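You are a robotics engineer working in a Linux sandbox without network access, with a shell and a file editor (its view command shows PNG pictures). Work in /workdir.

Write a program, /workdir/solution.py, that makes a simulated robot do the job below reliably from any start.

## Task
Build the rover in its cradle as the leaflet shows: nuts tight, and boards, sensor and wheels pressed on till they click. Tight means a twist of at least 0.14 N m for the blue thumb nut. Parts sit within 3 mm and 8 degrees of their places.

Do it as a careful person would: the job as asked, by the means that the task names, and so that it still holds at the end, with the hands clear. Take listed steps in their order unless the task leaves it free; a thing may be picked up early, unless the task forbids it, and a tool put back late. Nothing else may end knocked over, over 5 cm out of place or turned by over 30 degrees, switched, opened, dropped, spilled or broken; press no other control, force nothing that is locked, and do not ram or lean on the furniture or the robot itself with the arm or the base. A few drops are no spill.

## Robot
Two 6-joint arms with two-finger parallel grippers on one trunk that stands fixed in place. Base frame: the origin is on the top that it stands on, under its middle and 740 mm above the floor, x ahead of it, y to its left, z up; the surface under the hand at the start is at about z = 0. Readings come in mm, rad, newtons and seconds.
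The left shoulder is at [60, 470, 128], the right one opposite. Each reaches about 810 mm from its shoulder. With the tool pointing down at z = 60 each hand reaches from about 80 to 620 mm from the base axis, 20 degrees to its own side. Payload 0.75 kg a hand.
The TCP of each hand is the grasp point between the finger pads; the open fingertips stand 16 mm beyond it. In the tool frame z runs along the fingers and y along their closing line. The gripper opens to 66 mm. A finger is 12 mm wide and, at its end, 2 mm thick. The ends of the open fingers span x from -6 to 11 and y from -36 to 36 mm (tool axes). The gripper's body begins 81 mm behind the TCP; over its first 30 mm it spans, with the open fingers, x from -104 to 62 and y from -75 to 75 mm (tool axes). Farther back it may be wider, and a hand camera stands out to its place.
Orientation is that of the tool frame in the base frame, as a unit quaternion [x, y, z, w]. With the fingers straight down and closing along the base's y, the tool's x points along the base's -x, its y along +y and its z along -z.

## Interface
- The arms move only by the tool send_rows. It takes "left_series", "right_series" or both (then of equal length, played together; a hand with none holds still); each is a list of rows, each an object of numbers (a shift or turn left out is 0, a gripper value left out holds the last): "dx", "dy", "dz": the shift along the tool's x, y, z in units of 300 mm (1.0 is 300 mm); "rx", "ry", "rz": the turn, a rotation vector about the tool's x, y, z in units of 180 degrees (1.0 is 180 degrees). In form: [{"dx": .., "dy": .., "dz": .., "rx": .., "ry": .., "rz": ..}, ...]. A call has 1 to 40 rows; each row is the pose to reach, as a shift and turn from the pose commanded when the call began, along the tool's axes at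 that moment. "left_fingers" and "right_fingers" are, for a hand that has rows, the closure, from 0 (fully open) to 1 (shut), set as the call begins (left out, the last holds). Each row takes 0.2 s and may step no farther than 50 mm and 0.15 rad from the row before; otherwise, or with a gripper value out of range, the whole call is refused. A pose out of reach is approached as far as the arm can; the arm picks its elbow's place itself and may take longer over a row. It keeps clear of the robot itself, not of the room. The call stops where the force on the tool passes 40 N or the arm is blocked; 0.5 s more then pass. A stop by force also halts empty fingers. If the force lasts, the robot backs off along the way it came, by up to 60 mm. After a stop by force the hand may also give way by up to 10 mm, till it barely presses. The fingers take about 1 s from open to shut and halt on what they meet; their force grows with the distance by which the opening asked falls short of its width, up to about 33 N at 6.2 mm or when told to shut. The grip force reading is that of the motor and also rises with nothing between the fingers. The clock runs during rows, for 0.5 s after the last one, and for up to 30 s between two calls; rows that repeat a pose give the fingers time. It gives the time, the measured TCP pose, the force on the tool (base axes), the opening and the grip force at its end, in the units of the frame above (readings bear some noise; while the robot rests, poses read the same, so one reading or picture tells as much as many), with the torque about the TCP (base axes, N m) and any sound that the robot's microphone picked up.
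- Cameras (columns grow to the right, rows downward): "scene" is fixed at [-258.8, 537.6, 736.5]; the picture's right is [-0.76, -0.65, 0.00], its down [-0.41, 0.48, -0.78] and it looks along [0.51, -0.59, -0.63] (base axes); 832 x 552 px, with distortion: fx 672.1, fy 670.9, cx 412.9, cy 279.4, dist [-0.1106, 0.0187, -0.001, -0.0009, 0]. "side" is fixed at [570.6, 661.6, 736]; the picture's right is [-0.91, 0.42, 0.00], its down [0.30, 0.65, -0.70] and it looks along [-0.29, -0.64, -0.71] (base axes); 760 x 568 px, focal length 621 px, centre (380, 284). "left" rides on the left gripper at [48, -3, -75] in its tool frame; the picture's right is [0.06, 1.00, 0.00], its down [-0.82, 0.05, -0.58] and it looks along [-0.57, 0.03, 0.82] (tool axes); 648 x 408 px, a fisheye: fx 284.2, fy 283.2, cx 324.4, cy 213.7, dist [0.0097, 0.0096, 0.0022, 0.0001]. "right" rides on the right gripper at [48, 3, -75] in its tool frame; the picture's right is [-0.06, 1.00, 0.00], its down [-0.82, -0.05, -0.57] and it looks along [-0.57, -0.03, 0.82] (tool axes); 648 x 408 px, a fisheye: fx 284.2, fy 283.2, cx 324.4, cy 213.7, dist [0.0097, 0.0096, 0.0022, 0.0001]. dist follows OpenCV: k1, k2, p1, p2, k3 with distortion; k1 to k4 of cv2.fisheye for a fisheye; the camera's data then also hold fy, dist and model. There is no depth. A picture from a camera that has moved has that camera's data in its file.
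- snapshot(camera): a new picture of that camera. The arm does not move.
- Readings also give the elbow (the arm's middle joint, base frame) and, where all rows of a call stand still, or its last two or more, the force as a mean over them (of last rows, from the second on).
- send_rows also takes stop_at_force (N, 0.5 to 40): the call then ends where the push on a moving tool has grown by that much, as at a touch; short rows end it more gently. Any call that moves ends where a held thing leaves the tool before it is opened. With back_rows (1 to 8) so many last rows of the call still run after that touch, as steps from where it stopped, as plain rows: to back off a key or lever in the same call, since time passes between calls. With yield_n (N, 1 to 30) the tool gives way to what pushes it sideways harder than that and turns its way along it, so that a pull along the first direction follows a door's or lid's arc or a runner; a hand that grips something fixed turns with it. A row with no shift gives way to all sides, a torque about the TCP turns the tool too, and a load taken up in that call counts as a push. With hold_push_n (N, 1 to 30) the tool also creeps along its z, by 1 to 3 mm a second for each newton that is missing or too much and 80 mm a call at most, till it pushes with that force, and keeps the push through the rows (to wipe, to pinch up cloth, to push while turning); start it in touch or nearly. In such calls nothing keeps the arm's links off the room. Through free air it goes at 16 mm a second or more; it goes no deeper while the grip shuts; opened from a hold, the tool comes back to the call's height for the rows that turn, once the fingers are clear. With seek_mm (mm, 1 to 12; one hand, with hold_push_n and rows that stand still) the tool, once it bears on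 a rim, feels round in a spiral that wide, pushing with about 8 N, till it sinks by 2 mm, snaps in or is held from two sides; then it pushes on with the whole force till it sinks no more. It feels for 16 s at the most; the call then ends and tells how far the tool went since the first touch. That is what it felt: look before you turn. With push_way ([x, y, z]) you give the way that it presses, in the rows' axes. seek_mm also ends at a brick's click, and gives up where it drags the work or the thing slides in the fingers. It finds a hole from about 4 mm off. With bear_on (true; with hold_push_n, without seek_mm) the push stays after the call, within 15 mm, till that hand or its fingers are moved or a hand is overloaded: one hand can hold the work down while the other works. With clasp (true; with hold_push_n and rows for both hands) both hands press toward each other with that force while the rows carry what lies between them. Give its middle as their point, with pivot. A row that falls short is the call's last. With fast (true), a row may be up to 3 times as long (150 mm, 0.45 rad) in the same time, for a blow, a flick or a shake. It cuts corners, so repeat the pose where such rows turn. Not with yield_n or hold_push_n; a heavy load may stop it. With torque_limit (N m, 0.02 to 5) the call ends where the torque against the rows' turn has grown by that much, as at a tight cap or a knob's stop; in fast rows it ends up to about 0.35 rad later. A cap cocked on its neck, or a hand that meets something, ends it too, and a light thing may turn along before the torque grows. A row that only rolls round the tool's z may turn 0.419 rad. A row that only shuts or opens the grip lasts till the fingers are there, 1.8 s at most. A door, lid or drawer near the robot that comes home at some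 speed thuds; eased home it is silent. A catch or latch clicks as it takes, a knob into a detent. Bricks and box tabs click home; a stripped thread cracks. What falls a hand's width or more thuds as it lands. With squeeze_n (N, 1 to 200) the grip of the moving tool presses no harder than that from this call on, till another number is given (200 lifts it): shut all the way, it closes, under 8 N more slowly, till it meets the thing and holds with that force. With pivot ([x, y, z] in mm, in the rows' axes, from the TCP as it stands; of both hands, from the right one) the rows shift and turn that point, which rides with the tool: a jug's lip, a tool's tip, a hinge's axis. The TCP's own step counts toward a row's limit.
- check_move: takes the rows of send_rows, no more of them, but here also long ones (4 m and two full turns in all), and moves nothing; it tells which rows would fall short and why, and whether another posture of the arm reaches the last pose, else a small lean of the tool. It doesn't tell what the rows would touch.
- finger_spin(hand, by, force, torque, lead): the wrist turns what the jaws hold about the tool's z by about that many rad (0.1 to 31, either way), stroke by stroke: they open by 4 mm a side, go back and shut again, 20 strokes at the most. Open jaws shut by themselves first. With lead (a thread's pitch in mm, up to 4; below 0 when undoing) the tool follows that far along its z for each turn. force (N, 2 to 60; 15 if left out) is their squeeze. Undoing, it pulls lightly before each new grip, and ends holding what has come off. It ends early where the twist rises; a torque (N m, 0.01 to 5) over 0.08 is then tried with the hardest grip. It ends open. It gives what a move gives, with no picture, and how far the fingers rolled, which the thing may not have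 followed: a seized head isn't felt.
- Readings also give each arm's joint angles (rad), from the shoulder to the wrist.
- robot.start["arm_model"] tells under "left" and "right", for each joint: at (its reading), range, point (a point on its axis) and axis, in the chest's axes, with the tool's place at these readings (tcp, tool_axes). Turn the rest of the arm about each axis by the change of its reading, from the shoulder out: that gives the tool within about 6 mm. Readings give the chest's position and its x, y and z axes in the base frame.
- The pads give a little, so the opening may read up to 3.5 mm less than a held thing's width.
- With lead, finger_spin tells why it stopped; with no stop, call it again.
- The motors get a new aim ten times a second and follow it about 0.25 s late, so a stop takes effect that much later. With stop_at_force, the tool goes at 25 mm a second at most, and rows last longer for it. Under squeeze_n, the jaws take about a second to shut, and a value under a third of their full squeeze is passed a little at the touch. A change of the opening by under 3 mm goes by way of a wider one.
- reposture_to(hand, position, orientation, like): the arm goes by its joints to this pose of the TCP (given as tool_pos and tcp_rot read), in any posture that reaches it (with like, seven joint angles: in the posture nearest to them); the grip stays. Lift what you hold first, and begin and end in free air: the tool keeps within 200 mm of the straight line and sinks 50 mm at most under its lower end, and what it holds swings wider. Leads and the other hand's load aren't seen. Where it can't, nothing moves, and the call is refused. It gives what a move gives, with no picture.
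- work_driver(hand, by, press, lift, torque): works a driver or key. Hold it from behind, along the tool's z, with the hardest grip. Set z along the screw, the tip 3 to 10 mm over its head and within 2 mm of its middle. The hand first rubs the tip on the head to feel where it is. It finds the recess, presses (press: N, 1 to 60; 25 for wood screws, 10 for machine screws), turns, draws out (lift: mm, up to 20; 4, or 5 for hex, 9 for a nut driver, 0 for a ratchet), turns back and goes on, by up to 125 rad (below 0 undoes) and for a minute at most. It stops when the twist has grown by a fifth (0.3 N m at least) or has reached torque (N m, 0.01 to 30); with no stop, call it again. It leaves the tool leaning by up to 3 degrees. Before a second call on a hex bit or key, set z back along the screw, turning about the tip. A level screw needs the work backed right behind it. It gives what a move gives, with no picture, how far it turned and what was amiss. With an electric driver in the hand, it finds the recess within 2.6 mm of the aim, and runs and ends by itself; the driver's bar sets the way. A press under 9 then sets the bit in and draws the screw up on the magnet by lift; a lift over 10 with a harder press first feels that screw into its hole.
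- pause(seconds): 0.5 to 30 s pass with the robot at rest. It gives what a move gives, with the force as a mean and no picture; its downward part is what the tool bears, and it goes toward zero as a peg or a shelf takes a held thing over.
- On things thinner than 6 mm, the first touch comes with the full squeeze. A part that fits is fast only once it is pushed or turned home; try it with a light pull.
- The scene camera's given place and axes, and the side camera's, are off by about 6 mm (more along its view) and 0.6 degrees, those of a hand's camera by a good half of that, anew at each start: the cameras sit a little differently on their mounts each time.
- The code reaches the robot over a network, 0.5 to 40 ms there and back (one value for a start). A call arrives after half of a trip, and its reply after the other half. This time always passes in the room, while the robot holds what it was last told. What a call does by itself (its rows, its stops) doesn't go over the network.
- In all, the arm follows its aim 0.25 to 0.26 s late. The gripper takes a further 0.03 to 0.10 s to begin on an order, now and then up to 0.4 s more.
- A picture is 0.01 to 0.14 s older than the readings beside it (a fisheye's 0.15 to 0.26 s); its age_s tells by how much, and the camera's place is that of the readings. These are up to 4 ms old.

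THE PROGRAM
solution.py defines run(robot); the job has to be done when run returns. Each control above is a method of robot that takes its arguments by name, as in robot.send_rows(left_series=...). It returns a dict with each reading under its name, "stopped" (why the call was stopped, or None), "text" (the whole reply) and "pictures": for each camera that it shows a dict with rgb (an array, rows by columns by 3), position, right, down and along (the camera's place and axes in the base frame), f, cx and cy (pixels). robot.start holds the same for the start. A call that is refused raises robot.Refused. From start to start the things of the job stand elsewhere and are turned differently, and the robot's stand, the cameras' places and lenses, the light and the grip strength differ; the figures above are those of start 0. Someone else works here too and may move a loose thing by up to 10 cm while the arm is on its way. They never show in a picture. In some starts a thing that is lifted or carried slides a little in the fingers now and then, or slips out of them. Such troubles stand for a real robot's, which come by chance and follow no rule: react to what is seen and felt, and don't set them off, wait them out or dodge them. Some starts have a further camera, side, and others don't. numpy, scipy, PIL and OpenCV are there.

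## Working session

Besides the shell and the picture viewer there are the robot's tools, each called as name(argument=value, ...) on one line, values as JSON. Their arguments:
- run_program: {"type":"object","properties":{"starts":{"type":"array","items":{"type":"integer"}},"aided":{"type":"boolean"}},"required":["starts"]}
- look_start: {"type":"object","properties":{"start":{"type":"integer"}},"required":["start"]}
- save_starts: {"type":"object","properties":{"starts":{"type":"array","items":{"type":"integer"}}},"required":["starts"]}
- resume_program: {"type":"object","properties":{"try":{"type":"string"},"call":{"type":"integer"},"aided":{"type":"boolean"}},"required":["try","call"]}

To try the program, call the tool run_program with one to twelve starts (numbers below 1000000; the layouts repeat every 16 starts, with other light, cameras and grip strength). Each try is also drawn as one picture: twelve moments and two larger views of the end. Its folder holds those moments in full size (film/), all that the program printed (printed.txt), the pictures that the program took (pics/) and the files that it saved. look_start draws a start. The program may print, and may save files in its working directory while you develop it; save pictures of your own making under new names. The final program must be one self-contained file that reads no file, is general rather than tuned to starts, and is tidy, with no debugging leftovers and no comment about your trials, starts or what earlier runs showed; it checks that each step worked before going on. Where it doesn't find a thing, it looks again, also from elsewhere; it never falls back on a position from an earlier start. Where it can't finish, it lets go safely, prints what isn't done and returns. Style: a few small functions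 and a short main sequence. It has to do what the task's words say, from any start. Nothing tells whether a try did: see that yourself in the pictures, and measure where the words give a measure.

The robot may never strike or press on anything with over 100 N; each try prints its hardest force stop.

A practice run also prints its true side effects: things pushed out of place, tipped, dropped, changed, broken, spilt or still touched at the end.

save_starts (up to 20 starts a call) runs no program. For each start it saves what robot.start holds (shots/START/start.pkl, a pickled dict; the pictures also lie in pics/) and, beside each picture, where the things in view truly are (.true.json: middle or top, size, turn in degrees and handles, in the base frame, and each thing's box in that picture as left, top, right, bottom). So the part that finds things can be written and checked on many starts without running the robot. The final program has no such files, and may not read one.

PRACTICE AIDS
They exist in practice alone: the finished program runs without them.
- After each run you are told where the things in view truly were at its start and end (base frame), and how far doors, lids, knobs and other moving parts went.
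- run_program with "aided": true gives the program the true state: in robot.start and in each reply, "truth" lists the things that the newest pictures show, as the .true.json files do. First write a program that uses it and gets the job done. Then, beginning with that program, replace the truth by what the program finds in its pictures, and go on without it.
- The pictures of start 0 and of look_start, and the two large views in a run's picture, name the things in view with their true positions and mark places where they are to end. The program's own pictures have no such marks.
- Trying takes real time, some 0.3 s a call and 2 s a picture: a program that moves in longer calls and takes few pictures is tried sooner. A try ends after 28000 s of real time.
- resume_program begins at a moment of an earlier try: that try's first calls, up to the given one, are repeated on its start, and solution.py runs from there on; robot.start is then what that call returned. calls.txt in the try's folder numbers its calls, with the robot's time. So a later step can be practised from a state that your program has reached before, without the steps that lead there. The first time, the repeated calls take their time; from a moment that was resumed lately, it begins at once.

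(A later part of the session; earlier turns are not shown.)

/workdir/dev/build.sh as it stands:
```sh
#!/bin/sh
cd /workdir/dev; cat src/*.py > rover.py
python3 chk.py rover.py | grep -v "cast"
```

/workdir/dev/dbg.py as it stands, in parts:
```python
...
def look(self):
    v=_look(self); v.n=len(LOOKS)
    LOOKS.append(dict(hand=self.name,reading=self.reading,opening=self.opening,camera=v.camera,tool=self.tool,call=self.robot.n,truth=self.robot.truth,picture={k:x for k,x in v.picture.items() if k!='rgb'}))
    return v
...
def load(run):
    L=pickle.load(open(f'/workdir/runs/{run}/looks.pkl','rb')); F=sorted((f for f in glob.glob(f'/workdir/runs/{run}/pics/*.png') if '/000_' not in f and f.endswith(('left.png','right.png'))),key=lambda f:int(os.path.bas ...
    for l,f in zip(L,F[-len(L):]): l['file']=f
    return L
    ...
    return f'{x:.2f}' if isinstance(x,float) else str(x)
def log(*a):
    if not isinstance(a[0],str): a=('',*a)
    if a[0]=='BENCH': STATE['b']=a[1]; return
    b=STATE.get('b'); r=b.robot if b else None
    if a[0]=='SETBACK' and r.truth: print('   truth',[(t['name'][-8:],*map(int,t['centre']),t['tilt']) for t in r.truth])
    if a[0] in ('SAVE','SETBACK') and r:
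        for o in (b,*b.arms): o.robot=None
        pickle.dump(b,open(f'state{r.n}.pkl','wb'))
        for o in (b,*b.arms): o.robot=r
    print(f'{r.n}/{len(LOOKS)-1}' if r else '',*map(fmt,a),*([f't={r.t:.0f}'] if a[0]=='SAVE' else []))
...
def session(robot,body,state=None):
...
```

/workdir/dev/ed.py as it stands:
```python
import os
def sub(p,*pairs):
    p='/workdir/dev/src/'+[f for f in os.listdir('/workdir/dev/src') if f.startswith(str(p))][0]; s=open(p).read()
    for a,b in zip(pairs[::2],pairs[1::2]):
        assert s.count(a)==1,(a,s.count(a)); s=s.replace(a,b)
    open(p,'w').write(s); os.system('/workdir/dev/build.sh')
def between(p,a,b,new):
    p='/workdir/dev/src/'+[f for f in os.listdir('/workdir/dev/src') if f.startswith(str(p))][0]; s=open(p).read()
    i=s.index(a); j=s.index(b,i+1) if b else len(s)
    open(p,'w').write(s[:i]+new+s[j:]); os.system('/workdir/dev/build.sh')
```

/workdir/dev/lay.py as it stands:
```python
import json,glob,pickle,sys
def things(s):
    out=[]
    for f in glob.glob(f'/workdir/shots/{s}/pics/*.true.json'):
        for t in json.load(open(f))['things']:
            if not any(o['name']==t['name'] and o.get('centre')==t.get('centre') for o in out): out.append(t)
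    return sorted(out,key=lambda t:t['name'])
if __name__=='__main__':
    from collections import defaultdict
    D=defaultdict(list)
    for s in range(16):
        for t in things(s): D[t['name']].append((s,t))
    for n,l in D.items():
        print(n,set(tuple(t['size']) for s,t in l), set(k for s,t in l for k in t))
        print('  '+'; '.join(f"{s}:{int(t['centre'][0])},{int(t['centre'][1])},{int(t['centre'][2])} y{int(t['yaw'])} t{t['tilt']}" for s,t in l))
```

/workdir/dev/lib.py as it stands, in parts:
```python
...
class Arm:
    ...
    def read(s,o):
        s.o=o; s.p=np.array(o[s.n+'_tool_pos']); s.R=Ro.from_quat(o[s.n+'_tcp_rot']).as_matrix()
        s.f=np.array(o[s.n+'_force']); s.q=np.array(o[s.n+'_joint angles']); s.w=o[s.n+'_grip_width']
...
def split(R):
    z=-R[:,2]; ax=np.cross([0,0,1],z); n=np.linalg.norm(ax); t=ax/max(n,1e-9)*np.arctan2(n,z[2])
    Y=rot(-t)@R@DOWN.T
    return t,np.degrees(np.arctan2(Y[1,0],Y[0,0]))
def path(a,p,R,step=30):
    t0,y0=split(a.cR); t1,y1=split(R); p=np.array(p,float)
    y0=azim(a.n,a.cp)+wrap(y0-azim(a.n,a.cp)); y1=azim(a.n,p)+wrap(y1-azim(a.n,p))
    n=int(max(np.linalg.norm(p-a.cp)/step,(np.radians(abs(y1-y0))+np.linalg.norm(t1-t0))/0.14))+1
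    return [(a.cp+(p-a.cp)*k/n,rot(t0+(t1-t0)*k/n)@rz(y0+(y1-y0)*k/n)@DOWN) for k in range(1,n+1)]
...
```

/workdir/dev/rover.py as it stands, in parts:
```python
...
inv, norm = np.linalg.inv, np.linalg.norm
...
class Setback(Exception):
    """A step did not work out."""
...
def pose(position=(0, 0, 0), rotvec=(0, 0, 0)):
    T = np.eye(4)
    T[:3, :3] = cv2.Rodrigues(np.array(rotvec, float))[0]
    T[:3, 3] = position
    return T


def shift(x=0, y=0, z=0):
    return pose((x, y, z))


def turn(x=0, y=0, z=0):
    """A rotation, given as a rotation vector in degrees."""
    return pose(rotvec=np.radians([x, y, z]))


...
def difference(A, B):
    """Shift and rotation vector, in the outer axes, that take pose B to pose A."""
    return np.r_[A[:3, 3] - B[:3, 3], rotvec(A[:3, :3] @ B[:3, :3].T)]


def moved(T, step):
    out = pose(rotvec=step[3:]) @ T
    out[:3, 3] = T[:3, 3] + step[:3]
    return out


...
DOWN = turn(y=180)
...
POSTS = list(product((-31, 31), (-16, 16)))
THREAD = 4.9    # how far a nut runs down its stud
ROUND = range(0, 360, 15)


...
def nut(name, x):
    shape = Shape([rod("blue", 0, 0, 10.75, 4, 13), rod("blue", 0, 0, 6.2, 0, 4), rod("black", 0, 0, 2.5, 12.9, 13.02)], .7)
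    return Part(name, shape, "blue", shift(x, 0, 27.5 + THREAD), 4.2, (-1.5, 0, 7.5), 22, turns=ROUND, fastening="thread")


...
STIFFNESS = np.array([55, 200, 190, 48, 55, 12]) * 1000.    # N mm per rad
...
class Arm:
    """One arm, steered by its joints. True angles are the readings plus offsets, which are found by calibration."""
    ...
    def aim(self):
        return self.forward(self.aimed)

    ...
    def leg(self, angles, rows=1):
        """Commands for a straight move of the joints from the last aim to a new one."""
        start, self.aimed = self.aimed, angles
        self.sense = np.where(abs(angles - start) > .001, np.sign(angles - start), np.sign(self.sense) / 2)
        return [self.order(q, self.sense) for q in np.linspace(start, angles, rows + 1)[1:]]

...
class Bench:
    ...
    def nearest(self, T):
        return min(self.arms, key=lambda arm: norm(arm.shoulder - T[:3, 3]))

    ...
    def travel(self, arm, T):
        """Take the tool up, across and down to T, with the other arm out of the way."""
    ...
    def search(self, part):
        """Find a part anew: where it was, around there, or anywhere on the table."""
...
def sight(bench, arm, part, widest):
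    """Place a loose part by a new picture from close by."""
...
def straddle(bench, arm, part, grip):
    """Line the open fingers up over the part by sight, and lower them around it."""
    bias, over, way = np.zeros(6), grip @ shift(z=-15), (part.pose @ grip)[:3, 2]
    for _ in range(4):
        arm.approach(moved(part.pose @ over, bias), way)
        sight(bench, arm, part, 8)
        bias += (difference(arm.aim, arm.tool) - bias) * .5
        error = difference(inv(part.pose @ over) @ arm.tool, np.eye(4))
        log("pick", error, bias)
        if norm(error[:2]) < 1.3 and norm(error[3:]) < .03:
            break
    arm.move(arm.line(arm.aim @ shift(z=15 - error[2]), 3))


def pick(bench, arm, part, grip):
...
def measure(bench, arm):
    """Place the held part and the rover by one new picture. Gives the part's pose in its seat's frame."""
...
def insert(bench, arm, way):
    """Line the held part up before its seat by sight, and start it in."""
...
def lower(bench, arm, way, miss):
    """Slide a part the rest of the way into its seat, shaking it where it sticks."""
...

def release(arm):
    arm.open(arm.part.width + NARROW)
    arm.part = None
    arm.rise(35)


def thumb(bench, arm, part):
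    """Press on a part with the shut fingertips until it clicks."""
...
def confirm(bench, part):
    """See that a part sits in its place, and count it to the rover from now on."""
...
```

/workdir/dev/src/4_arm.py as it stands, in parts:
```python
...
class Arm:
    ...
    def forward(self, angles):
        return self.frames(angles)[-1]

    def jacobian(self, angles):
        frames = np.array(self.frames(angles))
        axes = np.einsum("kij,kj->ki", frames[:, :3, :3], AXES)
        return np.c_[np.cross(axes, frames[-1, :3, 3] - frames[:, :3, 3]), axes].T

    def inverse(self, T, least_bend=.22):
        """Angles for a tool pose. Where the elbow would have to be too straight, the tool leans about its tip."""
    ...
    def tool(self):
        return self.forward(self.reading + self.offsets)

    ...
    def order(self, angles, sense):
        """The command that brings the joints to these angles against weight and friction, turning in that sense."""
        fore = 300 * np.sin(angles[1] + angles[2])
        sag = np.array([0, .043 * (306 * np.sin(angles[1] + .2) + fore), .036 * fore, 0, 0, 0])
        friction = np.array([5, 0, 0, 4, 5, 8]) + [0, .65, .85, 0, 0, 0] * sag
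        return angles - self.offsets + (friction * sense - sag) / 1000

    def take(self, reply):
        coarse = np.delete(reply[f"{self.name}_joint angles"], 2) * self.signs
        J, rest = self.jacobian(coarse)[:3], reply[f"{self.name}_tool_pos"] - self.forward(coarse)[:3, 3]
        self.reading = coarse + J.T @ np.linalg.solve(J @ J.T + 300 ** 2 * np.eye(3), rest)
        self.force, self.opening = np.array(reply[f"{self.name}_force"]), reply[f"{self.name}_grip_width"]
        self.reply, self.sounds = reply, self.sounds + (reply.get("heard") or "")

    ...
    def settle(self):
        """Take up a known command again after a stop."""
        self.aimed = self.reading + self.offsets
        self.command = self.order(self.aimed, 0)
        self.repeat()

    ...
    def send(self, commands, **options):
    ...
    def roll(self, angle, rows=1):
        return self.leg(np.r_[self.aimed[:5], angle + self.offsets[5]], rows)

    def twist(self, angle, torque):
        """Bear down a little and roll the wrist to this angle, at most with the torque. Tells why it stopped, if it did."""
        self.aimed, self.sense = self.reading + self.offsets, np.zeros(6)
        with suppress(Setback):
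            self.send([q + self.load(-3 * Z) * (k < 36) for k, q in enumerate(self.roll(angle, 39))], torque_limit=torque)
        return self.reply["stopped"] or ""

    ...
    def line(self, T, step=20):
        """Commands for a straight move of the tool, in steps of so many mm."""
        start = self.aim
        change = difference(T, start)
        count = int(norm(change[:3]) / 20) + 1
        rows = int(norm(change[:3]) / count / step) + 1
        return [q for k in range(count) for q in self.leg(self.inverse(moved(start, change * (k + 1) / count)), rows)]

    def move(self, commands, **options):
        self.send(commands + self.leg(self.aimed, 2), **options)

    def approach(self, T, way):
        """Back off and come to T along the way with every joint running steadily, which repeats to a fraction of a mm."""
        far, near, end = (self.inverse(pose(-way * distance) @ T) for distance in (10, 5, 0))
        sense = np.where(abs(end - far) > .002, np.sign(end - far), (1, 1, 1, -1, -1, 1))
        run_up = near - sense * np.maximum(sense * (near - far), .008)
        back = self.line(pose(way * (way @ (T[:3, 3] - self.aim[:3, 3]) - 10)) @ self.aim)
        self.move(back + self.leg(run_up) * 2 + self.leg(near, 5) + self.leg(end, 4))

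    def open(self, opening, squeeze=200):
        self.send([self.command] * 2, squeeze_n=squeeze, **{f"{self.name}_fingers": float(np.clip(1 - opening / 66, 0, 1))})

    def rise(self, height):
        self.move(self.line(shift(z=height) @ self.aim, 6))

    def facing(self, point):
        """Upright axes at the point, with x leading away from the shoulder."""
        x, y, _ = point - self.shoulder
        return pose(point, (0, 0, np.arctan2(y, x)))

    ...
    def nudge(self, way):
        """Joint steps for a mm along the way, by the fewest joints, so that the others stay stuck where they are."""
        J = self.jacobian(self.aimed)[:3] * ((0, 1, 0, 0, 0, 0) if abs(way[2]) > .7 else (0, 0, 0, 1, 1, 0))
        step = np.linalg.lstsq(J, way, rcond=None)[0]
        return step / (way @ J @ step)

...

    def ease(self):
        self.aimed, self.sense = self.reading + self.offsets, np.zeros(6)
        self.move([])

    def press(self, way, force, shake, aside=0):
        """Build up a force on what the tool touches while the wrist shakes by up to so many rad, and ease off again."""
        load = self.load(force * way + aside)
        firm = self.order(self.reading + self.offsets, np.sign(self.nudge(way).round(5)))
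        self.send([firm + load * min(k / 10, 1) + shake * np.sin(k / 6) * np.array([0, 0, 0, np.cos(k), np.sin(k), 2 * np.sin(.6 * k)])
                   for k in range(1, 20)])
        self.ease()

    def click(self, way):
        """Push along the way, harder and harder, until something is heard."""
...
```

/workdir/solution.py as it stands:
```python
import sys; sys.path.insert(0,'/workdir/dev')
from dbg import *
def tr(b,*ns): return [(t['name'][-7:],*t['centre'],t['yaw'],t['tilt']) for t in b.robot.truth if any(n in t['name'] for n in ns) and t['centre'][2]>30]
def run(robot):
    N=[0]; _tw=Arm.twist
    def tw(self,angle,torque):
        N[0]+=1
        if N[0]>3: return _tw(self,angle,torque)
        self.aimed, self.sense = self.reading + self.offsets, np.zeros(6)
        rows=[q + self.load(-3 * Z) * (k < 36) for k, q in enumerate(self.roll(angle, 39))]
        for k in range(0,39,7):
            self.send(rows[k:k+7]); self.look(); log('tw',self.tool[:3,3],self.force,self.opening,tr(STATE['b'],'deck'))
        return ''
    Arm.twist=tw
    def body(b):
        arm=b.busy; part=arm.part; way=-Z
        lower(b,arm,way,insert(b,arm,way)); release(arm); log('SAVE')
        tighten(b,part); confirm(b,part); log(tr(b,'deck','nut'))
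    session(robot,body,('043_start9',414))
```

```bash
cd /workdir && cat runs/040_start1/solution.py | cut -c1-260; head -50 runs/040_start1/log.txt | cut -c1-170
```

```text
import sys; sys.path.insert(0,'/workdir/dev')
from dbg import *
def body(b):
    for a in b.arms: a.restart(b.robot.start); b.park(a)
    a=b.arms[0]; R={}
    for P in ((200,-250,110),(380,-30,110)):
        b.travel(a,shift(*P)@DOWN); q0=a.aimed.copy()
        for j in (0,1,4):
          for mode in ('creep','repost','step'):
            d=np.eye(6)[j]; a.move(a.leg(q0-d*.02)*2+a.leg(q0,3)); c0=a.command.copy(); E=[]
            for k in range(20):
                c=c0+d*.0005*k
                if mode=='creep': a.send([c]*2)
                elif mode=='repost': a.command=c; a.repeat()
                else: a.send([c-d*.04]*3+[c+d*.01]*3)
                E.append(np.r_[(a.reading-q0)*1000,a.force])
            R[P[0],j,mode]=np.array(E); print(P[0],j,mode,' '.join(f'{e[j]-E[0][j]:.1f}' for e in E),'|',np.ptp(E,axis=0).round(1))
    pickle.dump(R,open('R.pkl','wb'))
def run(robot): session(robot,body)
200 0 creep 0.0 0.1 0.2 0.2 0.3 0.3 0.2 0.4 4.7 4.2 4.3 5.0 5.0 6.7 6.9 6.9 6.9 7.0 7.4 8.6 | [8.6 1.9 1.  2.5 5.7 1.  3.2 2.8 2.2]
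200 0 repost 0.0 0.0 0.2 0.2 0.2 4.3 4.4 4.6 4.6 9.2 9.2 9.4 9.4 9.4 13.3 13.3 13.3 13.3 13.3 13.3 | [13.3  0.9  1.1  2.2  3.7  0.   3.4  4.1  2.3]
200 0 step 0.0 0.7 0.6 3.7 6.1 5.6 8.3 7.5 3.6 5.5 7.8 10.3 9.4 8.4 8.6 12.2 9.2 15.6 14.4 17.2 | [17.2  3.2  4.5  8.7 10.9  7.   4.3  7.8  3.8]
200 1 creep 0.0 0.1 0.1 0.1 0.2 0.2 0.6 2.4 2.4 2.3 5.4 5.6 5.5 5.2 8.9 9.5 11.2 11.1 11.1 10.5 | [ 6.1 11.2  1.9  7.2  7.3  5.   3.5  3.6  4. ]
200 1 repost 0.0 0.6 0.6 0.7 0.9 0.9 5.0 8.6 8.6 8.6 9.9 9.9 9.9 9.9 9.9 10.0 9.9 10.0 10.1 9.7 | [ 1.5 10.1  1.7  0.5  6.7  0.   3.   2.8  2.9]
200 1 step 0.0 3.2 4.9 1.6 4.9 6.6 6.8 4.4 5.2 6.9 7.0 11.5 10.4 4.9 6.7 10.2 8.6 11.6 11.8 6.9 | [ 1.  11.8  2.1  3.2  7.4  7.   3.7  2.8  2.9]
200 4 creep 0.0 -0.1 0.3 0.3 0.3 0.3 0.2 0.1 0.1 -0.2 -0.7 -0.4 -0.3 -0.2 -0.2 -0.2 -0.1 -0.5 2.9 2.9 | [0.6 6.3 3.9 2.1 3.6 1.  4.7 5.  2.3]
200 4 repost 0.0 0.0 -0.1 -0.1 -0.1 -0.1 0.0 0.1 0.0 0.1 0.1 6.7 6.6 6.6 6.5 6.6 6.6 6.6 6.6 6.6 | [0.2 0.6 0.5 4.1 6.8 0.  2.8 5.1 2.6]
200 4 step 0.0 3.6 1.6 3.8 6.1 2.2 -0.5 6.5 3.6 3.4 5.6 3.8 10.7 13.0 12.6 8.6 8.6 8.8 8.5 15.7 | [ 2.2  2.2  2.3  3.3 16.1  5.   3.7  7.8  3. ]
380 0 creep 0.0 0.1 -0.4 -0.3 -0.2 0.0 0.1 0.3 0.3 1.9 2.2 2.3 2.3 3.2 3.7 3.6 3.7 3.7 3.8 3.9 | [ 4.3  3.9  7.8  3.3 11.8  0.  10.9 14.9  5.4]
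380 0 repost 0.0 0.0 0.2 0.4 0.5 0.6 0.7 0.7 0.9 0.9 2.0 2.1 2.2 3.7 3.9 5.1 5.1 5.2 5.4 7.5 | [ 7.5  0.7  5.1  0.4  3.9  0.   9.3 12.1  4.1]
380 0 step 0.0 -2.1 -4.0 -1.0 -0.0 3.4 3.1 6.6 8.0 7.9 6.4 5.4 6.3 5.7 6.8 6.7 10.3 8.8 8.2 7.9 | [14.2  2.3 27.   7.2 22.4  5.  13.7 20.1  4.8]
380 1 creep 0.0 0.0 0.1 0.9 1.1 1.2 1.5 1.7 1.8 1.9 1.6 1.2 2.0 2.2 1.9 2.1 4.9 4.9 5.1 4.9 | [ 0.3  5.1 10.6  1.  14.1  0.  12.1 14.6  6. ]
380 1 repost 0.0 -0.6 -0.6 -0.6 -0.8 -0.6 -1.2 -1.1 -1.1 -1.1 -1.3 -1.3 -1.3 -1.3 -1.4 -1.8 -1.9 -1.8 -1.8 -1.7 | [ 0.4  1.9 12.1  0.1 13.8  2.  11.3 15.   3.8]
380 1 step 0.0 3.5 1.5 6.5 9.1 8.9 7.2 7.3 3.4 5.3 11.2 14.3 13.8 6.2 14.5 22.5 15.6 21.2 19.4 21.0 | [ 1.  22.5 21.9  5.  19.   2.   8.5 12.1  4.9]
380 4 creep 0.0 0.0 -3.0 -6.8 -6.7 -6.6 -6.7 -6.9 -6.9 -11.4 -11.8 -11.5 -11.5 -15.2 2.0 2.0 1.9 4.1 3.9 2.2 | [ 0.4  5.5 17.9  0.1 19.3  0.  13.1 16.9  4.3]
380 4 repost 0.0 2.4 2.4 2.4 2.3 2.3 2.3 1.9 8.8 8.9 9.1 9.0 8.9 8.9 8.7 8.6 8.6 4.0 5.6 5.6 | [0.6 2.6 2.1 1.9 9.1 0.  7.  8.7 2.9]
380 4 step 0.0 -3.7 -8.9 0.3 -1.9 4.6 -6.8 -2.3 2.9 -5.4 8.8 3.1 -0.2 -3.9 4.6 11.7 1.7 4.8 7.1 -1.8 | [ 0.7  2.8 15.9  5.1 20.6  0.  10.3 14.   4.3]
real 206 cpu 4
```

```bash
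cd /workdir/dev && python3 - <<'E'
from ed import *
sub(4,'''self.force, self.opening = np.array(reply[f"{self.name}_force"]), reply[f"{self.name}_grip_width"]''',
'''self.torque, self.opening = reply[f"{self.name}_torque"][2], reply[f"{self.name}_grip_width"]''',
'''    def rise(self''','''    def level(self, height):
        """Bring the tool to a height that it has nearly got to."""
        for _ in range(4):
            if abs(height - self.tool[2, 3]) > 1.5:
                self.stay()
                self.move(self.leg(self.aimed + self.nudge(Z) * (height - self.tool[2, 3]), 3))

    def rise(self''',
'''    def ease(self):
        self.aimed, self.sense = self.reading + self.offsets, np.zeros(6)
''','''    def stay(self):
        self.aimed, self.sense = self.reading + self.offsets, np.zeros(6)

    def ease(self):
        self.stay()
''',
'''        self.aimed = self.reading + self.offsets
        self.command = self.order(self.aimed, 0)''','''        self.stay()
        self.command = self.order(self.aimed, 0)''')
sub(7,'''    arm.move(arm.line(arm.aim @ shift(z=15 - error[2]), 3))
''','''    arm.move(arm.line(arm.aim @ shift(z=15 - error[2]), 3))
    arm.level((part.pose @ grip)[2, 3])
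''')
E
cat > ../solution.py <<'E'
import sys; sys.path.insert(0,'/workdir/dev')
from dbg import *
def tr(b,*ns): return [(*map(int,t['centre']),int(t['yaw']),t['tilt']) for t in b.robot.truth if any(n in t['name'] for n in ns) and t['centre'][2]>30 and t['centre'][0]>330]
def stroke(bench, arm, nut, angle, squeeze, pics):
    arm.move(arm.roll(-angle / 2))
    for attempt in range(4):
        sight(bench, arm, nut, 8)
        nut.pose = pose(nut.pose[:3, 3], (0, 0, np.arctan2(-arm.aim[1, 0], -arm.aim[0, 0])))
        ideal = arm.forward(arm.inverse(nut.pose @ shift(z=19) @ DOWN @ shift(-1.5), .38))
        error = difference(inv(ideal) @ arm.tool, np.eye(4))
        log("regrip", error, nut.pose[:3, 3],tr(bench,'deck','nut'))
        if norm(error[:3] * (1, .6, .15)) < 1.4 + .3 * attempt and norm(error[3:5]) < .04:
            break
        straddle(bench, arm, nut, inv(nut.pose) @ ideal)
    arm.level(ideal[2,3]); arm.ease()
    arm.open(0, squeeze); arm.stay(); R=[]; hit=0
    for step in np.arange(arm.reading[5]+.3,angle/2+.1,.3):
        arm.send([q + arm.load(-5 * Z) for q in arm.roll(step, 3)])
        R.append((arm.torque*100,arm.tool[2,3]-ideal[2,3],(arm.command-arm.reading)[5]*1000))
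        if abs(arm.torque)>.16: arm.look(); log(step,arm.torque,arm.opening,tr(bench,'deck','nut')); hit+=1
        if hit>4: break
    for r in np.array(R).T: print('   ',' '.join(f'{x:3.0f}' for x in r))
    arm.open(nut.width + 11); arm.ease()
    return hit>4
def run(robot):
    def body(b):
        arm=b.busy; nut=arm.part; way=-Z
        lower(b,arm,way,insert(b,arm,way)); release(arm); log('SAVE')
        b.travel(arm, arm.facing(nut.pose[:3, 3]) @ shift(z=50) @ DOWN)
        arm.open(nut.width + 11)
        any(stroke(b, arm, nut, 5.4, 20, 0) for _ in range(12))
        stroke(b, arm, nut, 2, 200, 1); stroke(b, arm, nut, 2, 200, 1)
        arm.rise(35)
        confirm(b,nut); log(tr(b,'deck','nut'))
        arm.ease()
        for mode in ('pause','rows'):
            R=[]
            for k in range(24):
                if mode=='pause': arm.take(b.robot.pause(seconds=.5))
                else: arm.send([arm.command])
                w=np.r_[arm.reply['right_force'],1000*np.array(arm.reply['right_torque'])]
                R.append(np.r_[arm.reading*1000,arm.jacobian(arm.reading).T@w/STIFFNESS*1000])
            R=np.array(R); R[:,:6]-=R[0,:6]; print(mode,arm.reading)
            for j in (1,2,4,6,7,8,10,11): print(j,' '.join(f'{x:3.0f}' for x in R[:,j]))
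    session(robot,body,('043_start9',414))
E
```

```text
(no output)
```

resume_program(try="043_start9", call=414, aided=true)

```text
start 9: the program ran to its end; ended at 1356 s after 352 calls; force stops 0; side effects: none; picture: runs/045_start9/film.png
truly, at the start (base frame, mm): gear motor middle [199.0, 142.0, 11.0], turned 146.0 degrees; spacer sleeve middle [501.0, -16.0, 11.0], turned 154.0 degrees; gear motor middle [258.0, -139.0, 11.0], turned 34.0 degrees; spacer sleeve middle [296.0, 317.0, 11.0], turned 36.0 degrees; battery pack middle [97.0, -24.0, 9.0], turned -7.0 degrees; rover deck middle [469.0, 296.0, 16.0], turned -19.0 degrees; rover wheel middle [390.0, 185.0, 27.0], turned 0.0 degrees; blue thumb nut middle [285.0, -222.0, 7.0], turned 109.0 degrees; rover wheel middle [390.0, -205.0, 27.0], turned 0.0 degrees; blue thumb nut middle [345.0, 126.0, 7.0], turned -65.0 degrees; rover controller board middle [304.0, -418.0, 5.0], turned 142.0 degrees; motor shield middle [351.0, -289.0, 10.0], turned -22.0 degrees; distance sensor middle [503.0, -210.0, 14.0], turned 129.0 degrees; rover chassis middle [339.0, -10.0, 45.0], turned -90.0 degrees; rover leaflet middle [641.0, -13.0, 133.0], turned -90.0 degrees
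truly, at the end (base frame, mm): gear motor middle [378.0, 40.0, 45.0], turned 176.0 degrees; spacer sleeve middle [293.0, -9.0, 45.0], turned 85.0 degrees; gear motor middle [378.0, -59.0, 45.0], turned 5.0 degrees; battery pack middle [351.0, -9.0, 43.0], turned -90.0 degrees; rover deck middle [351.0, -10.0, 63.0], turned -90.0 degrees; rover wheel middle [390.0, 185.0, 27.0], turned 0.0 degrees; blue thumb nut middle [408.0, -9.0, 68.0], turned 53.0 degrees; rover wheel middle [390.0, -205.0, 27.0], turned 0.0 degrees; blue thumb nut middle [292.0, -10.0, 68.0], turned 43.0 degrees; rover controller board middle [304.0, -418.0, 5.0], turned 142.0 degrees; motor shield middle [351.0, -289.0, 10.0], turned -22.0 degrees; distance sensor middle [503.0, -210.0, 14.0], turned 129.0 degrees; rover chassis middle [339.0, -10.0, 45.0], turned -90.0 degrees; rover leaflet middle [641.0, -13.0, 133.0], turned -90.0 degrees
```

```bash
cd /workdir && grep -vE " (pick|miss) " runs/045_start9/log.txt | cut -c1-150
```

```text
426/4 dipped
429/5 shaken
432/6 pressed
435/7 SAVE t=933
439/8 regrip [4.6 -0.2 -29.7 0.5 1.2 0.0] [414.5 -5.2 65.3] [(351, -11, 63, -90, 0), (408, -10, 73, -164, 0)]
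447/11 regrip [1.4 0.2 0.8 -0.1 0.9 -0.1] [414.9 -5.4 65.9] [(351, -11, 63, -90, 0), (408, -10, 73, -164, 0)]
463/12  1.19 0.17 20.50 [(351, -10, 63, -90, 0), (409, -10, 72, -32, 0)]
     12  11  13  11  11  12  14  13  13  12  12  16  17  12  12  15  11   9
      0   0   0   0  -0  -0  -0  -0  -1  -1  -1  -1  -1  -1  -1  -2  -2  -2
     10   9   9  14  10  14  14  12  11  10   6   7   9  12  12  12   8   6
473/13 regrip [2.2 -1.2 -2.4 -0.1 1.2 -0.0] [414.2 -6.4 65.2] [(351, -11, 63, -91, 0), (408, -11, 72, -119, 0)]
482/17 regrip [-1.1 1.0 -1.1 -0.3 0.2 -0.0] [414.7 -5.4 65.0] [(351, -11, 63, -91, 0), (408, -11, 72, -119, 0)]
     14  10   8  11  13  12   9   9   8  11  10   7  10  15  13   9   7  13
      3   2   2   2   2   2   2   2   1   1   1   0   1   0   0   0   0  -0
     11  11   9   9  11  10   5  10  10  10   6   9   9   9  10   7   8  10
507/18 regrip [2.3 -0.0 -2.4 -0.2 1.1 0.1] [414.1 -6.8 64.4] [(351, -11, 63, -91, 0), (408, -11, 71, -61, 0)]
518/23 regrip [-1.3 -0.0 -0.7 0.0 -0.4 -0.0] [415.1 -5.2 64.4] [(351, -11, 63, -91, 0), (408, -11, 71, -61, 0)]
     10   9  14  13  14  11  13  13  15  14  11  11  13  10  13  11  13  14
      1   1   1   1   1   0   1   0   0   0   0  -0  -0  -0  -1  -1  -1  -1
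      8   4   8  13   9   5   5   7   6   6  10   9   9  11   9  10   7   8
543/24 regrip [1.0 0.6 0.1 -0.2 -0.1 0.2] [414.3 -6.8 63.9] [(350, -11, 63, -91, 0), (408, -11, 71, -4, 0)]
      9  13  10  11  12  10  11  12  14  11  11  14  10  14  10  14  11  16
      5   5   5   4   4   4   4   4   4   4   4   3   3   3   3   3   3   3
     11   9   9  10   7  10  10   8  11   4   5   3   8   8   3   8   9   7
568/25 regrip [1.0 0.1 -2.3 -0.4 -0.0 0.3] [414.4 -6.3 63.2] [(351, -11, 63, -91, 0), (408, -11, 70, 50, 0)]
     12  12  13  11  12  11  16  11  15  12  11  10  11  15   8  14  12  10
     -2  -2  -2  -3  -2  -3  -3  -3  -3  -3  -3  -3  -3  -3  -3  -4  -3  -4
      8   9   7   9   9  10   8   6  10   6   7  11   7  12   8   8   6   8
594/26 regrip [3.2 1.2 3.4 -0.7 0.6 0.0] [414.0 -6.6 62.6] [(350, -11, 63, -91, 0), (408, -11, 69, 98, 0)]
600/29 regrip [0.8 0.1 0.3 -0.3 0.1 0.0] [414.1 -6.3 61.8] [(350, -11, 63, -91, 0), (408, -11, 69, 98, 0)]
     10  12  12   8  15  14  16  13  10  14  13  10  14  11  15  10  11  12
     -2  -2  -2  -2  -2  -2  -2  -3  -3  -3  -3  -3  -3  -3  -3  -3  -3  -3
     11   9  11   9   9   7   8  10   9   6   6   5   9   7  10   8   4   4
625/30 regrip [-0.2 1.2 1.1 -0.6 -0.3 -0.2] [414.4 -6.6 61.8] [(351, -11, 63, -91, 0), (408, -11, 69, 151, 0)]
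     11  12   9  13   9  11   9  12  14   8  11  10  12  10  14  16  13  16
     -1  -1  -1  -1  -1  -2  -2  -2  -2  -2  -2  -2  -2  -2  -3  -2  -3  -3
      6   4   6   9   7   9   8   6   8   8   6   6   5   7   7   7   6   6
650/31 regrip [0.7 0.4 -0.4 -0.5 0.0 0.1] [414.2 -6.7 61.2] [(350, -11, 63, -91, 0), (408, -11, 68, -151, 0)]
655/32  -2.10 0.28 20.90 [(350, -11, 63, -91, 0), (408, -11, 68, -175, 0)]
657/33  -1.80 0.31 20.90 [(350, -11, 63, -91, 0), (408, -11, 68, 172, 0)]
659/34  -1.50 0.20 20.50 [(350, -11, 63, -91, 0), (408, -11, 68, 172, 0)]
661/35  -1.20 0.23 18.70 [(351, -11, 63, -90, 0), (408, -10, 68, 172, 0)]
663/36  -0.90 0.34 17.60 [(351, -10, 63, -90, 0), (408, -9, 68, 167, 0)]
     14  28  31  20  23  34
     -0  -0  -1  -1  -1  -0
      6  14  12  10   7  12
667/37 regrip [6.9 1.5 1.8 -1.2 1.7 0.1] [415.0 -5.2 60.7] [(351, -10, 63, -90, 0), (408, -9, 68, 167, 0)]
673/40 regrip [-0.0 -0.7 0.5 0.2 0.0 0.2] [414.7 -5.5 60.1] [(351, -10, 63, -90, 0), (408, -9, 68, 167, 0)]
679/41  -0.10 0.19 20.90 [(351, -11, 63, -90, 0), (408, -10, 68, 119, 0)]
681/42  0.20 0.19 20.90 [(351, -11, 63, -90, 0), (408, -10, 68, 102, 0)]
684/43  0.80 0.18 20.90 [(351, -11, 63, -90, 0), (408, -10, 68, 69, 0)]
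      9  14  19  19  13  18  16
     -1  -2  -1  -2  -2  -2  -2
      6   4   7   9   9   8  10
689/44 regrip [-2.3 -2.0 1.2 0.7 -0.6 0.1] [414.4 -6.8 60.1] [(351, -11, 63, -91, 0), (408, -11, 68, 53, 0)]
700/49 regrip [0.7 0.5 -0.5 -0.7 0.4 0.0] [414.6 -6.6 60.4] [(351, -11, 63, -91, 0), (408, -11, 68, 53, 0)]
704/50  -0.77 0.38 20.50 [(350, -11, 63, -91, 0), (408, -11, 68, 52, 0)]
706/51  -0.47 0.35 20.20 [(351, -10, 63, -90, 0), (408, -10, 68, 53, 0)]
708/52  -0.17 0.29 19.10 [(351, -10, 63, -90, 0), (409, -9, 68, 53, 0)]
710/53  0.12 0.31 16.60 [(351, -10, 63, -90, 0), (409, -9, 68, 53, 0)]
712/54  0.43 0.19 13.00 [(351, -10, 63, -90, 0), (409, -9, 68, 53, 0)]
     38  35  29  31  19
      1   0   0   0   1
     18  15  13  16  12
717/55 placed [-0.7 -0.2 -1.3 0.8 0.3 0.2] 1.00 0.58
717/55  [(351, -10, 63, -90, 0), (408, -9, 68, 53, 0)]
pause [0.89 0.94 0.43 0.07 1.79 0.43]
1   0   0  -0  -0  -0  -0  -0  -0  -0  -1  -2  -2  -2  -2  -2  -2  -2  -2  -2  -2  -3  -3  -3  -3
2   0   0   0   0   0   0   0   0   0   1   2   2   2   2   2   2   2   2   2   2   2   2   2   2
4   0   0   0   0   0   0   0   0   0   0  -0  -0  -0  -0  -0  -0  -0   0   0   0   0   0   0   0
6  -5   5  -3   2  -5  -2  -2  -4  10  -3  -7   7  -2   9   5  -3  -5  -3  -1   4  -7  -0   2  -3
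7  -2  -2  -3  -1  -1  -2  -2  -4  -4   2   0  -1  -2   0  -1  -1  -1  -2  -1  -1  -0  -2   0  -2
8  -6  -5  -6  -5  -4  -5  -4  -6  -5  -2  -2  -3  -3  -2  -3  -3  -3  -3  -3  -3  -1  -3  -1  -2
10 -25 -20 -22 -21 -18 -18 -13 -17 -17 -13 -11 -12 -13 -12 -11 -13 -13 -13 -11 -10  -7 -10  -9  -6
11  -1   2   1   1   0   0   0  -2   1  -1  -2   3   2  -3  -2   3  -0   2  -1  -1  -2   1  -1  -3
rows [0.89 0.94 0.43 0.07 1.79 0.43]
1   0   0   0  -0  -1  -1  -1  -1  -1  -1  -1  -1  -1  -1  -1  -1  -1  -1  -1  -1  -1  -1  -1  -1
2   0   0   0  -0   1   1   1   0   0   0   0   0   0   0   0   0   0   0   0   0   0   1   1   1
4   0   0   0   0  -0  -0  -0  -0  -0  -0  -0  -0  -0  -0  -0  -0  -0  -0  -0  -0  -0   0   0   0
6  -2   3  -0   3  -4   3  -4   8   2  -6  -4 -13 -11  -4   1   9   0  -4   7   1   5   2  -8   2
7  -5   0   0  -3  -2   2   3   0  -1   0  -0   0   1  -3   3   1   1   4   2   2   2   2   1   2
8  -4  -1  -1  -3  -3  -0   1  -1  -1  -1  -1  -2  -0  -2   0  -0  -1   1   0  -0  -0  -0  -0  -0
10  -7  -7  -8  -9  -8  -7  -5  -8  -3  -5  -6 -10  -2  -5  -5  -4  -7  -3  -3  -6  -6  -6  -5  -7
11  -2   0   1   2   0   1   2  -1   1  -1  -4  -1  -1   1  -0   0  -2   2   1  -0  -1  -2  -2   1
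real 512 cpu 10
```

```bash
cd /workdir/dev && python3 - <<'E'
from dbg import *
import re
for r in ['043_start0','043_start10','043_start11','043_start9','044_start9']:
    K=pickle.load(open(f'../runs/{r}/looks.pkl','rb'))
    L=open(f'../runs/{r}/log.txt').read().split('\n'); print(r); out=''; last=None
    for i,l in enumerate(L):
        if 'regrip' in l or ('placed' in l and out):
            k=int(l.split()[0].split('/')[1])
            if 'regrip' in l: P=np.array([float(x) for x in l.split('[')[2][:-1].split()])
            t=min((t for t in K[k]['truth'] if 'nut' in t['name']),key=lambda t:norm(np.array(t['centre'])[:2]-P[:2]))
            out+=f" {(last-t['yaw'])%360:.0f}" if last is not None else ' :'; last=t['yaw']
        m=re.search(r'row (\d+)',l)
        if m: out+=f' (stop{m.group(1)})'
        if 'placed' in l and out: print(out,'final',last); out=''; last=None
    print(out,last)
print(t)
E
```

```text
043_start0
 : 304 310 311 307 311 310 309 (stop5) 14 (stop26) 17 final 72.0
 : 304 307 310 310 303 300 300 (stop22) 52 11 (stop11) 0 final -152.0
 None
043_start10
 : 314 304 308 311 309 302 299 (stop10) 49 18 (stop13) 1 final -158.0
 : 309 311 306 308 311 309 304 (stop7) 20 25 (stop3) 0 final -62.0
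 None
043_start11
 : 310 309 309 311 304 305 310 (stop7) 22 15 4 (stop8) 0 final 81.0
 : 311 308 310 311 308 310 310 (stop4) 12 11 3 (stop5) 1 final -141.0
 None
043_start9
 : 310 304 307 309 310 305 303 (stop8) 29 20 (stop26) 2 final 43.0
 : 309 306 302 300 305 305 288 305 (stop40) -64.0
044_start9
 : 0 0 0 284 0 0 300 0 0 0 299 0 0 0 299 301 300 300 0 0 -87.0
{'name': 'blue thumb nut', 'centre': [408.0, -11.0, 68.0], 'size': [22.0, 22.0, 13.0], 'yaw': -87.0, 'tilt': 0, 'foot_top_z': [62.0, 75.0]}
```

```bash
cd /workdir/dev
python3 - <<'E'
from ed import *
between(4,'    def twist','    def leg','''    def twists(self, angle, push):
        """Roll the wrist to this angle bit by bit, bearing down with the push, and give the torque after each bit."""
        self.stay()
        for stop in np.linspace(self.reading[5], angle, 19)[1:]:
            self.send([q + self.load(-push * Z) for q in self.roll(stop, 2)])
            yield self.torque

''')
between(7,'def stroke','def release','''def regrip(bench, arm, nut, squeeze):
    """Take a nut on its stud so that the wrist turns about its axis."""
    for attempt in range(4):
        sight(bench, arm, nut, 16)
        nut.pose = pose(nut.pose[:3, 3], (0, 0, np.arctan2(-arm.aim[1, 0], -arm.aim[0, 0])))
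        ideal = arm.forward(arm.inverse(nut.pose @ shift(z=20) @ DOWN @ shift(-1.5), .38))
        error = difference(inv(ideal) @ arm.tool, np.eye(4))
        log("regrip", error, nut.pose[:3, 3])
        if norm(error[:3] * (1, .6, .15)) < 1.5 + .3 * attempt and norm(error[3:5]) < .04:
            break
        straddle(bench, arm, nut, inv(nut.pose) @ ideal)
    arm.level(ideal[2, 3])
    arm.ease()
    arm.open(0, squeeze)


def stroke(bench, arm, nut, angle, squeeze, limit):
    """Turn a nut by the angle with a new grip. Tells whether the torque reading reached the limit before that."""
    arm.move(arm.roll(-angle / 2))
    regrip(bench, arm, nut, squeeze)
    held, seen = arm.opening, []
    for torque in arm.twists(angle / 2, 5):
        log(seen.append(round(100 * torque)))
        if torque > limit or arm.opening < held - 1.2:
            break
    log("twist", limit, seen, held, arm.opening)
    arm.ease()
    arm.open(nut.width + 11)
    return torque > limit


def tighten(bench, nut):
    arm = bench.nearest(nut.pose)
    bench.travel(arm, arm.facing(nut.pose[:3, 3]) @ shift(z=50) @ DOWN)
    arm.open(nut.width + 11)
    friction = np.mean(list(arm.twists(2, 0)))
    for _ in range(14):
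        if stroke(bench, arm, nut, 5.4, 20, friction + .09) and all(
                stroke(bench, arm, nut, 1.4, 200, friction + TIGHT + .05) for _ in range(2)):
            return arm.rise(35)
    raise Setback("it does not come tight")


''')
sub(3,'THREAD = 4.9    # how far a nut runs down its stud\n','THREAD = 4.9    # how far a nut runs down its stud\nTIGHT = .14     # N m\n')
E
sed -i "s/^def log(\*a):/def log(*a):\n    if a[0] is None: return/" dbg.py
cat > ../solution.py <<'E'
import sys; sys.path.insert(0,'/workdir/dev')
from dbg import *
def tr(b,*ns): return [(*map(int,t['centre']),int(t['yaw']),t['tilt']) for t in b.robot.truth if any(n in t['name'] for n in ns) and t['centre'][2]>30]
def run(robot):
    def body(b):
        arm=b.busy; p=arm.part; way=-Z
        arm.open(0,3); log(arm.opening,arm.reply['right_gripper_force'])
        insert(b,arm,way); log(arm.sounds,tr(b,'shield','contr'))
        for k in range(4):
            if not arm.sounds: arm.press(way,3+2*k,.012); measure(b,arm)
        release(arm)
        if not arm.sounds: thumb(b,arm,p)
        arm.open(66); arm.look(); log(arm.sounds,tr(b,'shield','contr'))
    session(robot,body,('043_start11',622))
E
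```

```text
UNUSED twists
UNDEFINED genexpr TIGHT
```

resume_program(try="043_start11", call=622, aided=true)

```text
start 11: the program ran to its end; ended at 1438 s after 20 calls; force stops 0; side effects: none; picture: runs/046_start11/film.png
truly, at the start (base frame, mm): gear motor middle [77.0, 247.0, 11.0], turned 166.0 degrees; spacer sleeve middle [20.0, 170.0, 11.0], turned 71.0 degrees; gear motor middle [49.0, -83.0, 11.0], turned -6.0 degrees; spacer sleeve middle [348.0, 171.0, 11.0], turned 27.0 degrees; battery pack middle [31.0, 310.0, 9.0], turned 79.0 degrees; rover deck middle [222.0, 399.0, 15.0], turned 150.0 degrees; rover wheel middle [240.0, 235.0, 27.0], turned 0.0 degrees; blue thumb nut middle [259.0, 137.0, 7.0], turned 112.0 degrees; rover wheel middle [240.0, -155.0, 27.0], turned 0.0 degrees; blue thumb nut middle [269.0, -204.0, 7.0], turned 11.0 degrees; rover controller board middle [-53.0, -254.0, 5.0], turned 28.0 degrees; motor shield middle [283.0, -335.0, 10.0], turned 32.0 degrees; distance sensor middle [297.0, -78.0, 14.0], turned -129.0 degrees; rover leaflet middle [495.0, -11.0, 133.0], turned -91.0 degrees; rover chassis middle [188.0, 40.0, 45.0], turned -90.0 degrees
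truly, at the end (base frame, mm): gear motor middle [227.0, 89.0, 45.0], turned -180.0 degrees; spacer sleeve middle [257.0, 39.0, 45.0], turned -79.0 degrees; gear motor middle [226.0, -10.0, 45.0], turned 8.0 degrees; spacer sleeve middle [142.0, 41.0, 45.0], turned 174.0 degrees; battery pack middle [199.0, 40.0, 43.0], turned 89.0 degrees; rover deck middle [200.0, 39.0, 63.0], turned -91.0 degrees; rover wheel middle [240.0, 235.0, 27.0], turned 0.0 degrees; blue thumb nut middle [142.0, 40.0, 68.0], turned 81.0 degrees; rover wheel middle [240.0, -155.0, 27.0], turned 0.0 degrees; blue thumb nut middle [258.0, 39.0, 68.0], turned -140.0 degrees; rover controller board middle [200.0, 39.0, 71.0], turned -91.0 degrees; motor shield middle [200.0, 39.0, 80.0], turned -91.0 degrees; distance sensor middle [116.0, 40.0, 48.0], turned -91.0 degrees; rover chassis middle [188.0, 40.0, 45.0], turned -91.0 degrees; rover leaflet middle [495.0, -11.0, 133.0], turned -91.0 degrees
```

```bash
cd /workdir; cat runs/046_start11/log.txt | cut -c1-150
```

```text
623/-1  53.90 4.00
625/0 miss [-4.2 -0.5 22.7 1.0 -0.9 0.3] 0.74 0.57 [0.8 -0.0 -0.1 0.1 0.3 0.2]
627/1 miss [-1.5 -0.7 9.5 -0.2 -0.2 0.4] 0.83 0.60 [0.8 0.0 -0.1 -0.0 0.3 0.1]
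629/2 miss [-1.1 0.3 8.6 -0.1 -0.0 -0.2] 0.80 0.61 [0.8 0.1 -0.1 -0.1 0.4 0.1]
631/3 miss [-0.1 0.9 7.6 0.4 -0.0 -0.2] 0.78 0.60 [0.8 0.1 -0.1 -0.1 0.3 0.2]
633/4 miss [0.1 0.8 8.0 -0.0 -0.3 -0.2] 0.78 0.60 [0.8 0.0 -0.1 -0.0 0.4 0.2]
634/4 dipped
635/5 miss [-0.7 -0.9 4.7 -0.5 -0.0 -0.3] 0.77 0.60 [0.8 0.0 -0.1 0.0 0.3 0.2]
  ! 636 send_rows {'heard': 'snap, pop'}
637/5 shaken
638/6 miss [-0.1 -0.6 -0.3 0.1 -0.1 -0.2] 0.78 0.58 [-0.3 0.0 -2.8 0.0 -0.3 -0.1]
638/6 snap, pop [(200, 39, 71, -91, 0), (200, 39, 80, -91, 0)]
642/7 snap, pop [(200, 39, 71, -91, 0), (200, 39, 80, -91, 0)]
real 45 cpu 7
```

```bash
cd /workdir/dev && cat > ../solution.py <<'E'
import sys; sys.path.insert(0,'/workdir/dev')
from dbg import *
def tr(b,*ns): return [(*map(int,t['centre']),int(t['yaw']),t['tilt']) for t in b.robot.truth if any(n in t['name'] for n in ns) and t['centre'][2]>30]
def run(robot):
    def body(b):
        arm=b.busy; p=arm.part; way=-Z
        insert(b,arm,way); log(arm.sounds,tr(b,'shield','contr'))
        for k in range(4):
            if not arm.sounds: arm.press(way,3+2*k,.012); measure(b,arm)
        arm.rise(14); measure(b,arm); log('lifted',arm.sounds,tr(b,'shield','contr'))
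        arm.sounds=''; bias=np.zeros(6)
        for k in range(10):
            arm.approach(moved(b.rover.pose@p.seat@shift(z=7)@inv(arm.hold),bias),way); miss=measure(b,arm)
            bias+=(difference(arm.aim, arm.tool) - bias)*.5
            if norm(miss[:2])<.7: break
        for z in (4,2.5):
            arm.move(arm.line(pose(way*(miss[2]-z))@arm.aim,1)); miss=measure(b,arm)
        release(arm); arm.look(); log('released',tr(b,'shield','contr'))
        if not arm.sounds: thumb(b,arm,p)
        arm.open(66); arm.look(); log(arm.sounds,tr(b,'shield','contr'))
    session(robot,body,('043_start11',622))
E
```

```text
(no output)
```

resume_program(try="043_start11", call=622, aided=true)

```text
start 11: the program ran to its end; ended at 1489 s after 53 calls; force stops 0; side effects: none; picture: runs/047_start11/film.png
truly, at the start (base frame, mm): gear motor middle [77.0, 247.0, 11.0], turned 166.0 degrees; spacer sleeve middle [20.0, 170.0, 11.0], turned 71.0 degrees; gear motor middle [49.0, -83.0, 11.0], turned -6.0 degrees; spacer sleeve middle [348.0, 171.0, 11.0], turned 27.0 degrees; battery pack middle [31.0, 310.0, 9.0], turned 79.0 degrees; rover deck middle [222.0, 399.0, 15.0], turned 150.0 degrees; rover wheel middle [240.0, 235.0, 27.0], turned 0.0 degrees; blue thumb nut middle [259.0, 137.0, 7.0], turned 112.0 degrees; rover wheel middle [240.0, -155.0, 27.0], turned 0.0 degrees; blue thumb nut middle [269.0, -204.0, 7.0], turned 11.0 degrees; rover controller board middle [-53.0, -254.0, 5.0], turned 28.0 degrees; motor shield middle [283.0, -335.0, 10.0], turned 32.0 degrees; distance sensor middle [297.0, -78.0, 14.0], turned -129.0 degrees; rover leaflet middle [495.0, -11.0, 133.0], turned -91.0 degrees; rover chassis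 middle [188.0, 40.0, 45.0], turned -90.0 degrees
truly, at the end (base frame, mm): gear motor middle [227.0, 89.0, 45.0], turned 180.0 degrees; spacer sleeve middle [257.0, 39.0, 45.0], turned -79.0 degrees; gear motor middle [226.0, -10.0, 45.0], turned 8.0 degrees; battery pack middle [199.0, 40.0, 43.0], turned 89.0 degrees; rover deck middle [200.0, 39.0, 63.0], turned -91.0 degrees; rover wheel middle [240.0, 235.0, 27.0], turned 0.0 degrees; blue thumb nut middle [142.0, 40.0, 68.0], turned 81.0 degrees; rover wheel middle [240.0, -155.0, 27.0], turned 0.0 degrees; blue thumb nut middle [258.0, 39.0, 68.0], turned -141.0 degrees; rover controller board middle [201.0, 39.0, 71.0], turned -91.0 degrees; motor shield middle [200.0, 39.0, 80.0], turned -90.0 degrees; distance sensor middle [116.0, 41.0, 48.0], turned -91.0 degrees; rover chassis middle [188.0, 40.0, 45.0], turned -91.0 degrees; rover leaflet middle [495.0, -11.0, 133.0], turned -91.0 degrees
```

```bash
cd /workdir; cat runs/047_start11/log.txt | cut -c1-110
```

```text
624/0 miss [-2.3 1.2 24.3 0.8 -1.1 0.2] 0.74 0.56 [0.9 0.0 -0.1 0.0 0.4 0.2]
626/1 miss [-1.7 -0.7 9.9 -0.2 -0.2 0.3] 0.82 0.59 [0.9 0.1 -0.1 -0.1 0.3 0.1]
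628/2 miss [-0.4 -0.2 8.1 0.2 -0.1 -0.3] 0.77 0.59 [0.8 0.1 -0.1 -0.1 0.4 0.2]
629/2 dipped
630/3 miss [-0.5 -1.0 4.2 -0.4 0.0 -0.3] 0.76 0.59 [0.8 0.0 -0.1 0.0 0.3 0.2]
  ! 631 send_rows {'heard': 'snap, pop'}
632/3 shaken
633/4 miss [0.4 -0.4 -0.1 0.3 -0.2 -0.1] 0.77 0.57 [0.8 0.1 -0.2 -0.0 -0.1 0.1]
633/4 snap, pop [(201, 40, 71, -91, 0), (200, 40, 80, -91, 0)]
635/5 miss [-0.0 1.1 11.6 0.1 -0.4 -0.0] 0.77 0.58 [0.7 0.1 -0.1 -0.1 -0.0 0.1]
635/5 lifted snap, pop [(200, 39, 83, -91, 0), (199, 39, 92, -91, 0)]
637/6 miss [-1.2 -3.4 4.6 -0.1 0.1 -0.1] 0.76 0.55 [0.7 0.0 -0.1 0.0 -0.3 0.1]
639/7 miss [-1.1 1.1 5.4 0.2 -0.4 0.1] 0.78 0.56 [0.7 0.0 -0.1 0.0 -0.1 0.1]
641/8 miss [-0.8 -0.0 7.4 -0.0 -0.0 0.0] 0.79 0.55 [0.8 0.0 -0.1 -0.0 -0.2 0.1]
643/9 miss [-0.7 -0.6 5.8 -0.1 -0.3 -0.0] 0.79 0.57 [0.7 0.0 -0.1 0.1 0.0 0.2]
645/10 miss [-0.5 -1.0 7.7 -0.1 0.4 -0.1] 0.79 0.56 [0.7 0.0 -0.1 -0.0 -0.2 0.1]
647/11 miss [0.7 1.1 6.6 0.4 -0.1 -0.1] 0.79 0.62 [0.7 0.0 -0.1 -0.0 -0.1 0.1]
649/12 miss [-0.1 0.4 7.4 0.1 0.0 -0.2] 0.78 0.58 [0.7 0.0 -0.1 -0.0 -0.2 0.1]
651/13 miss [0.0 -0.8 3.2 -0.1 -0.1 0.1] 0.80 0.59 [0.7 0.0 -0.1 0.0 -0.0 0.1]
653/14 miss [0.0 -0.8 3.3 -0.2 0.1 0.0] 0.78 0.59 [0.7 0.0 -0.1 -0.0 -0.2 0.1]
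656/15 released [(201, 39, 72, -91, 0), (200, 39, 81, -90, 0)]
675/17  [(201, 39, 71, -91, 0), (200, 39, 80, -90, 0)]
real 107 cpu 12
```

```bash
cd /workdir/dev && cat > ../solution.py <<'E'
import sys; sys.path.insert(0,'/workdir/dev')
from dbg import *
def tr(b,*ns): return [(*map(int,t['centre']),int(t['yaw']),t['tilt']) for t in b.robot.truth if any(n in t['name'] for n in ns) and t['centre'][2]>30]
def run(robot):
    def body(b):
        arm=b.busy; p=arm.part; way=-Z
        insert(b,arm,way); log(arm.sounds,tr(b,'shield','contr'))
        for k in range(4):
            if not arm.sounds: arm.press(way,3+2*k,.012); measure(b,arm)
        arm.sounds=''; arm.click(way); log('gripped press',arm.sounds)
        if arm.sounds: return
        arm.open(62); arm.move(arm.line(shift(z=-10)@arm.aim,2)); arm.ease(); arm.open(0); log(inv(p.pose)[:3]@arm.tool[:,3],arm.opening)
        arm.click(way); log('deep press',arm.sounds); arm.look()
        if arm.sounds: return
        release(arm); b.travel(arm,p.pose@shift(35,0,60)@turn(z=90)@DOWN); p.crown=(35.8,0,4.5)
        thumb(b,arm,p); log('usb',arm.sounds)
        p.crown=(-35.5,0,-2.5); arm.move(arm.line(p.pose@shift(-35,0,60)@turn(z=90)@DOWN))
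        if not arm.sounds: thumb(b,arm,p)
        arm.open(66); arm.look(); log(arm.sounds,tr(b,'shield','contr'))
    _c=Arm.ease
    def ease(self): self.look(); _c(self)
    Arm.ease=ease
    session(robot,body,('043_start11',622))
E
```

```text
(no output)
```

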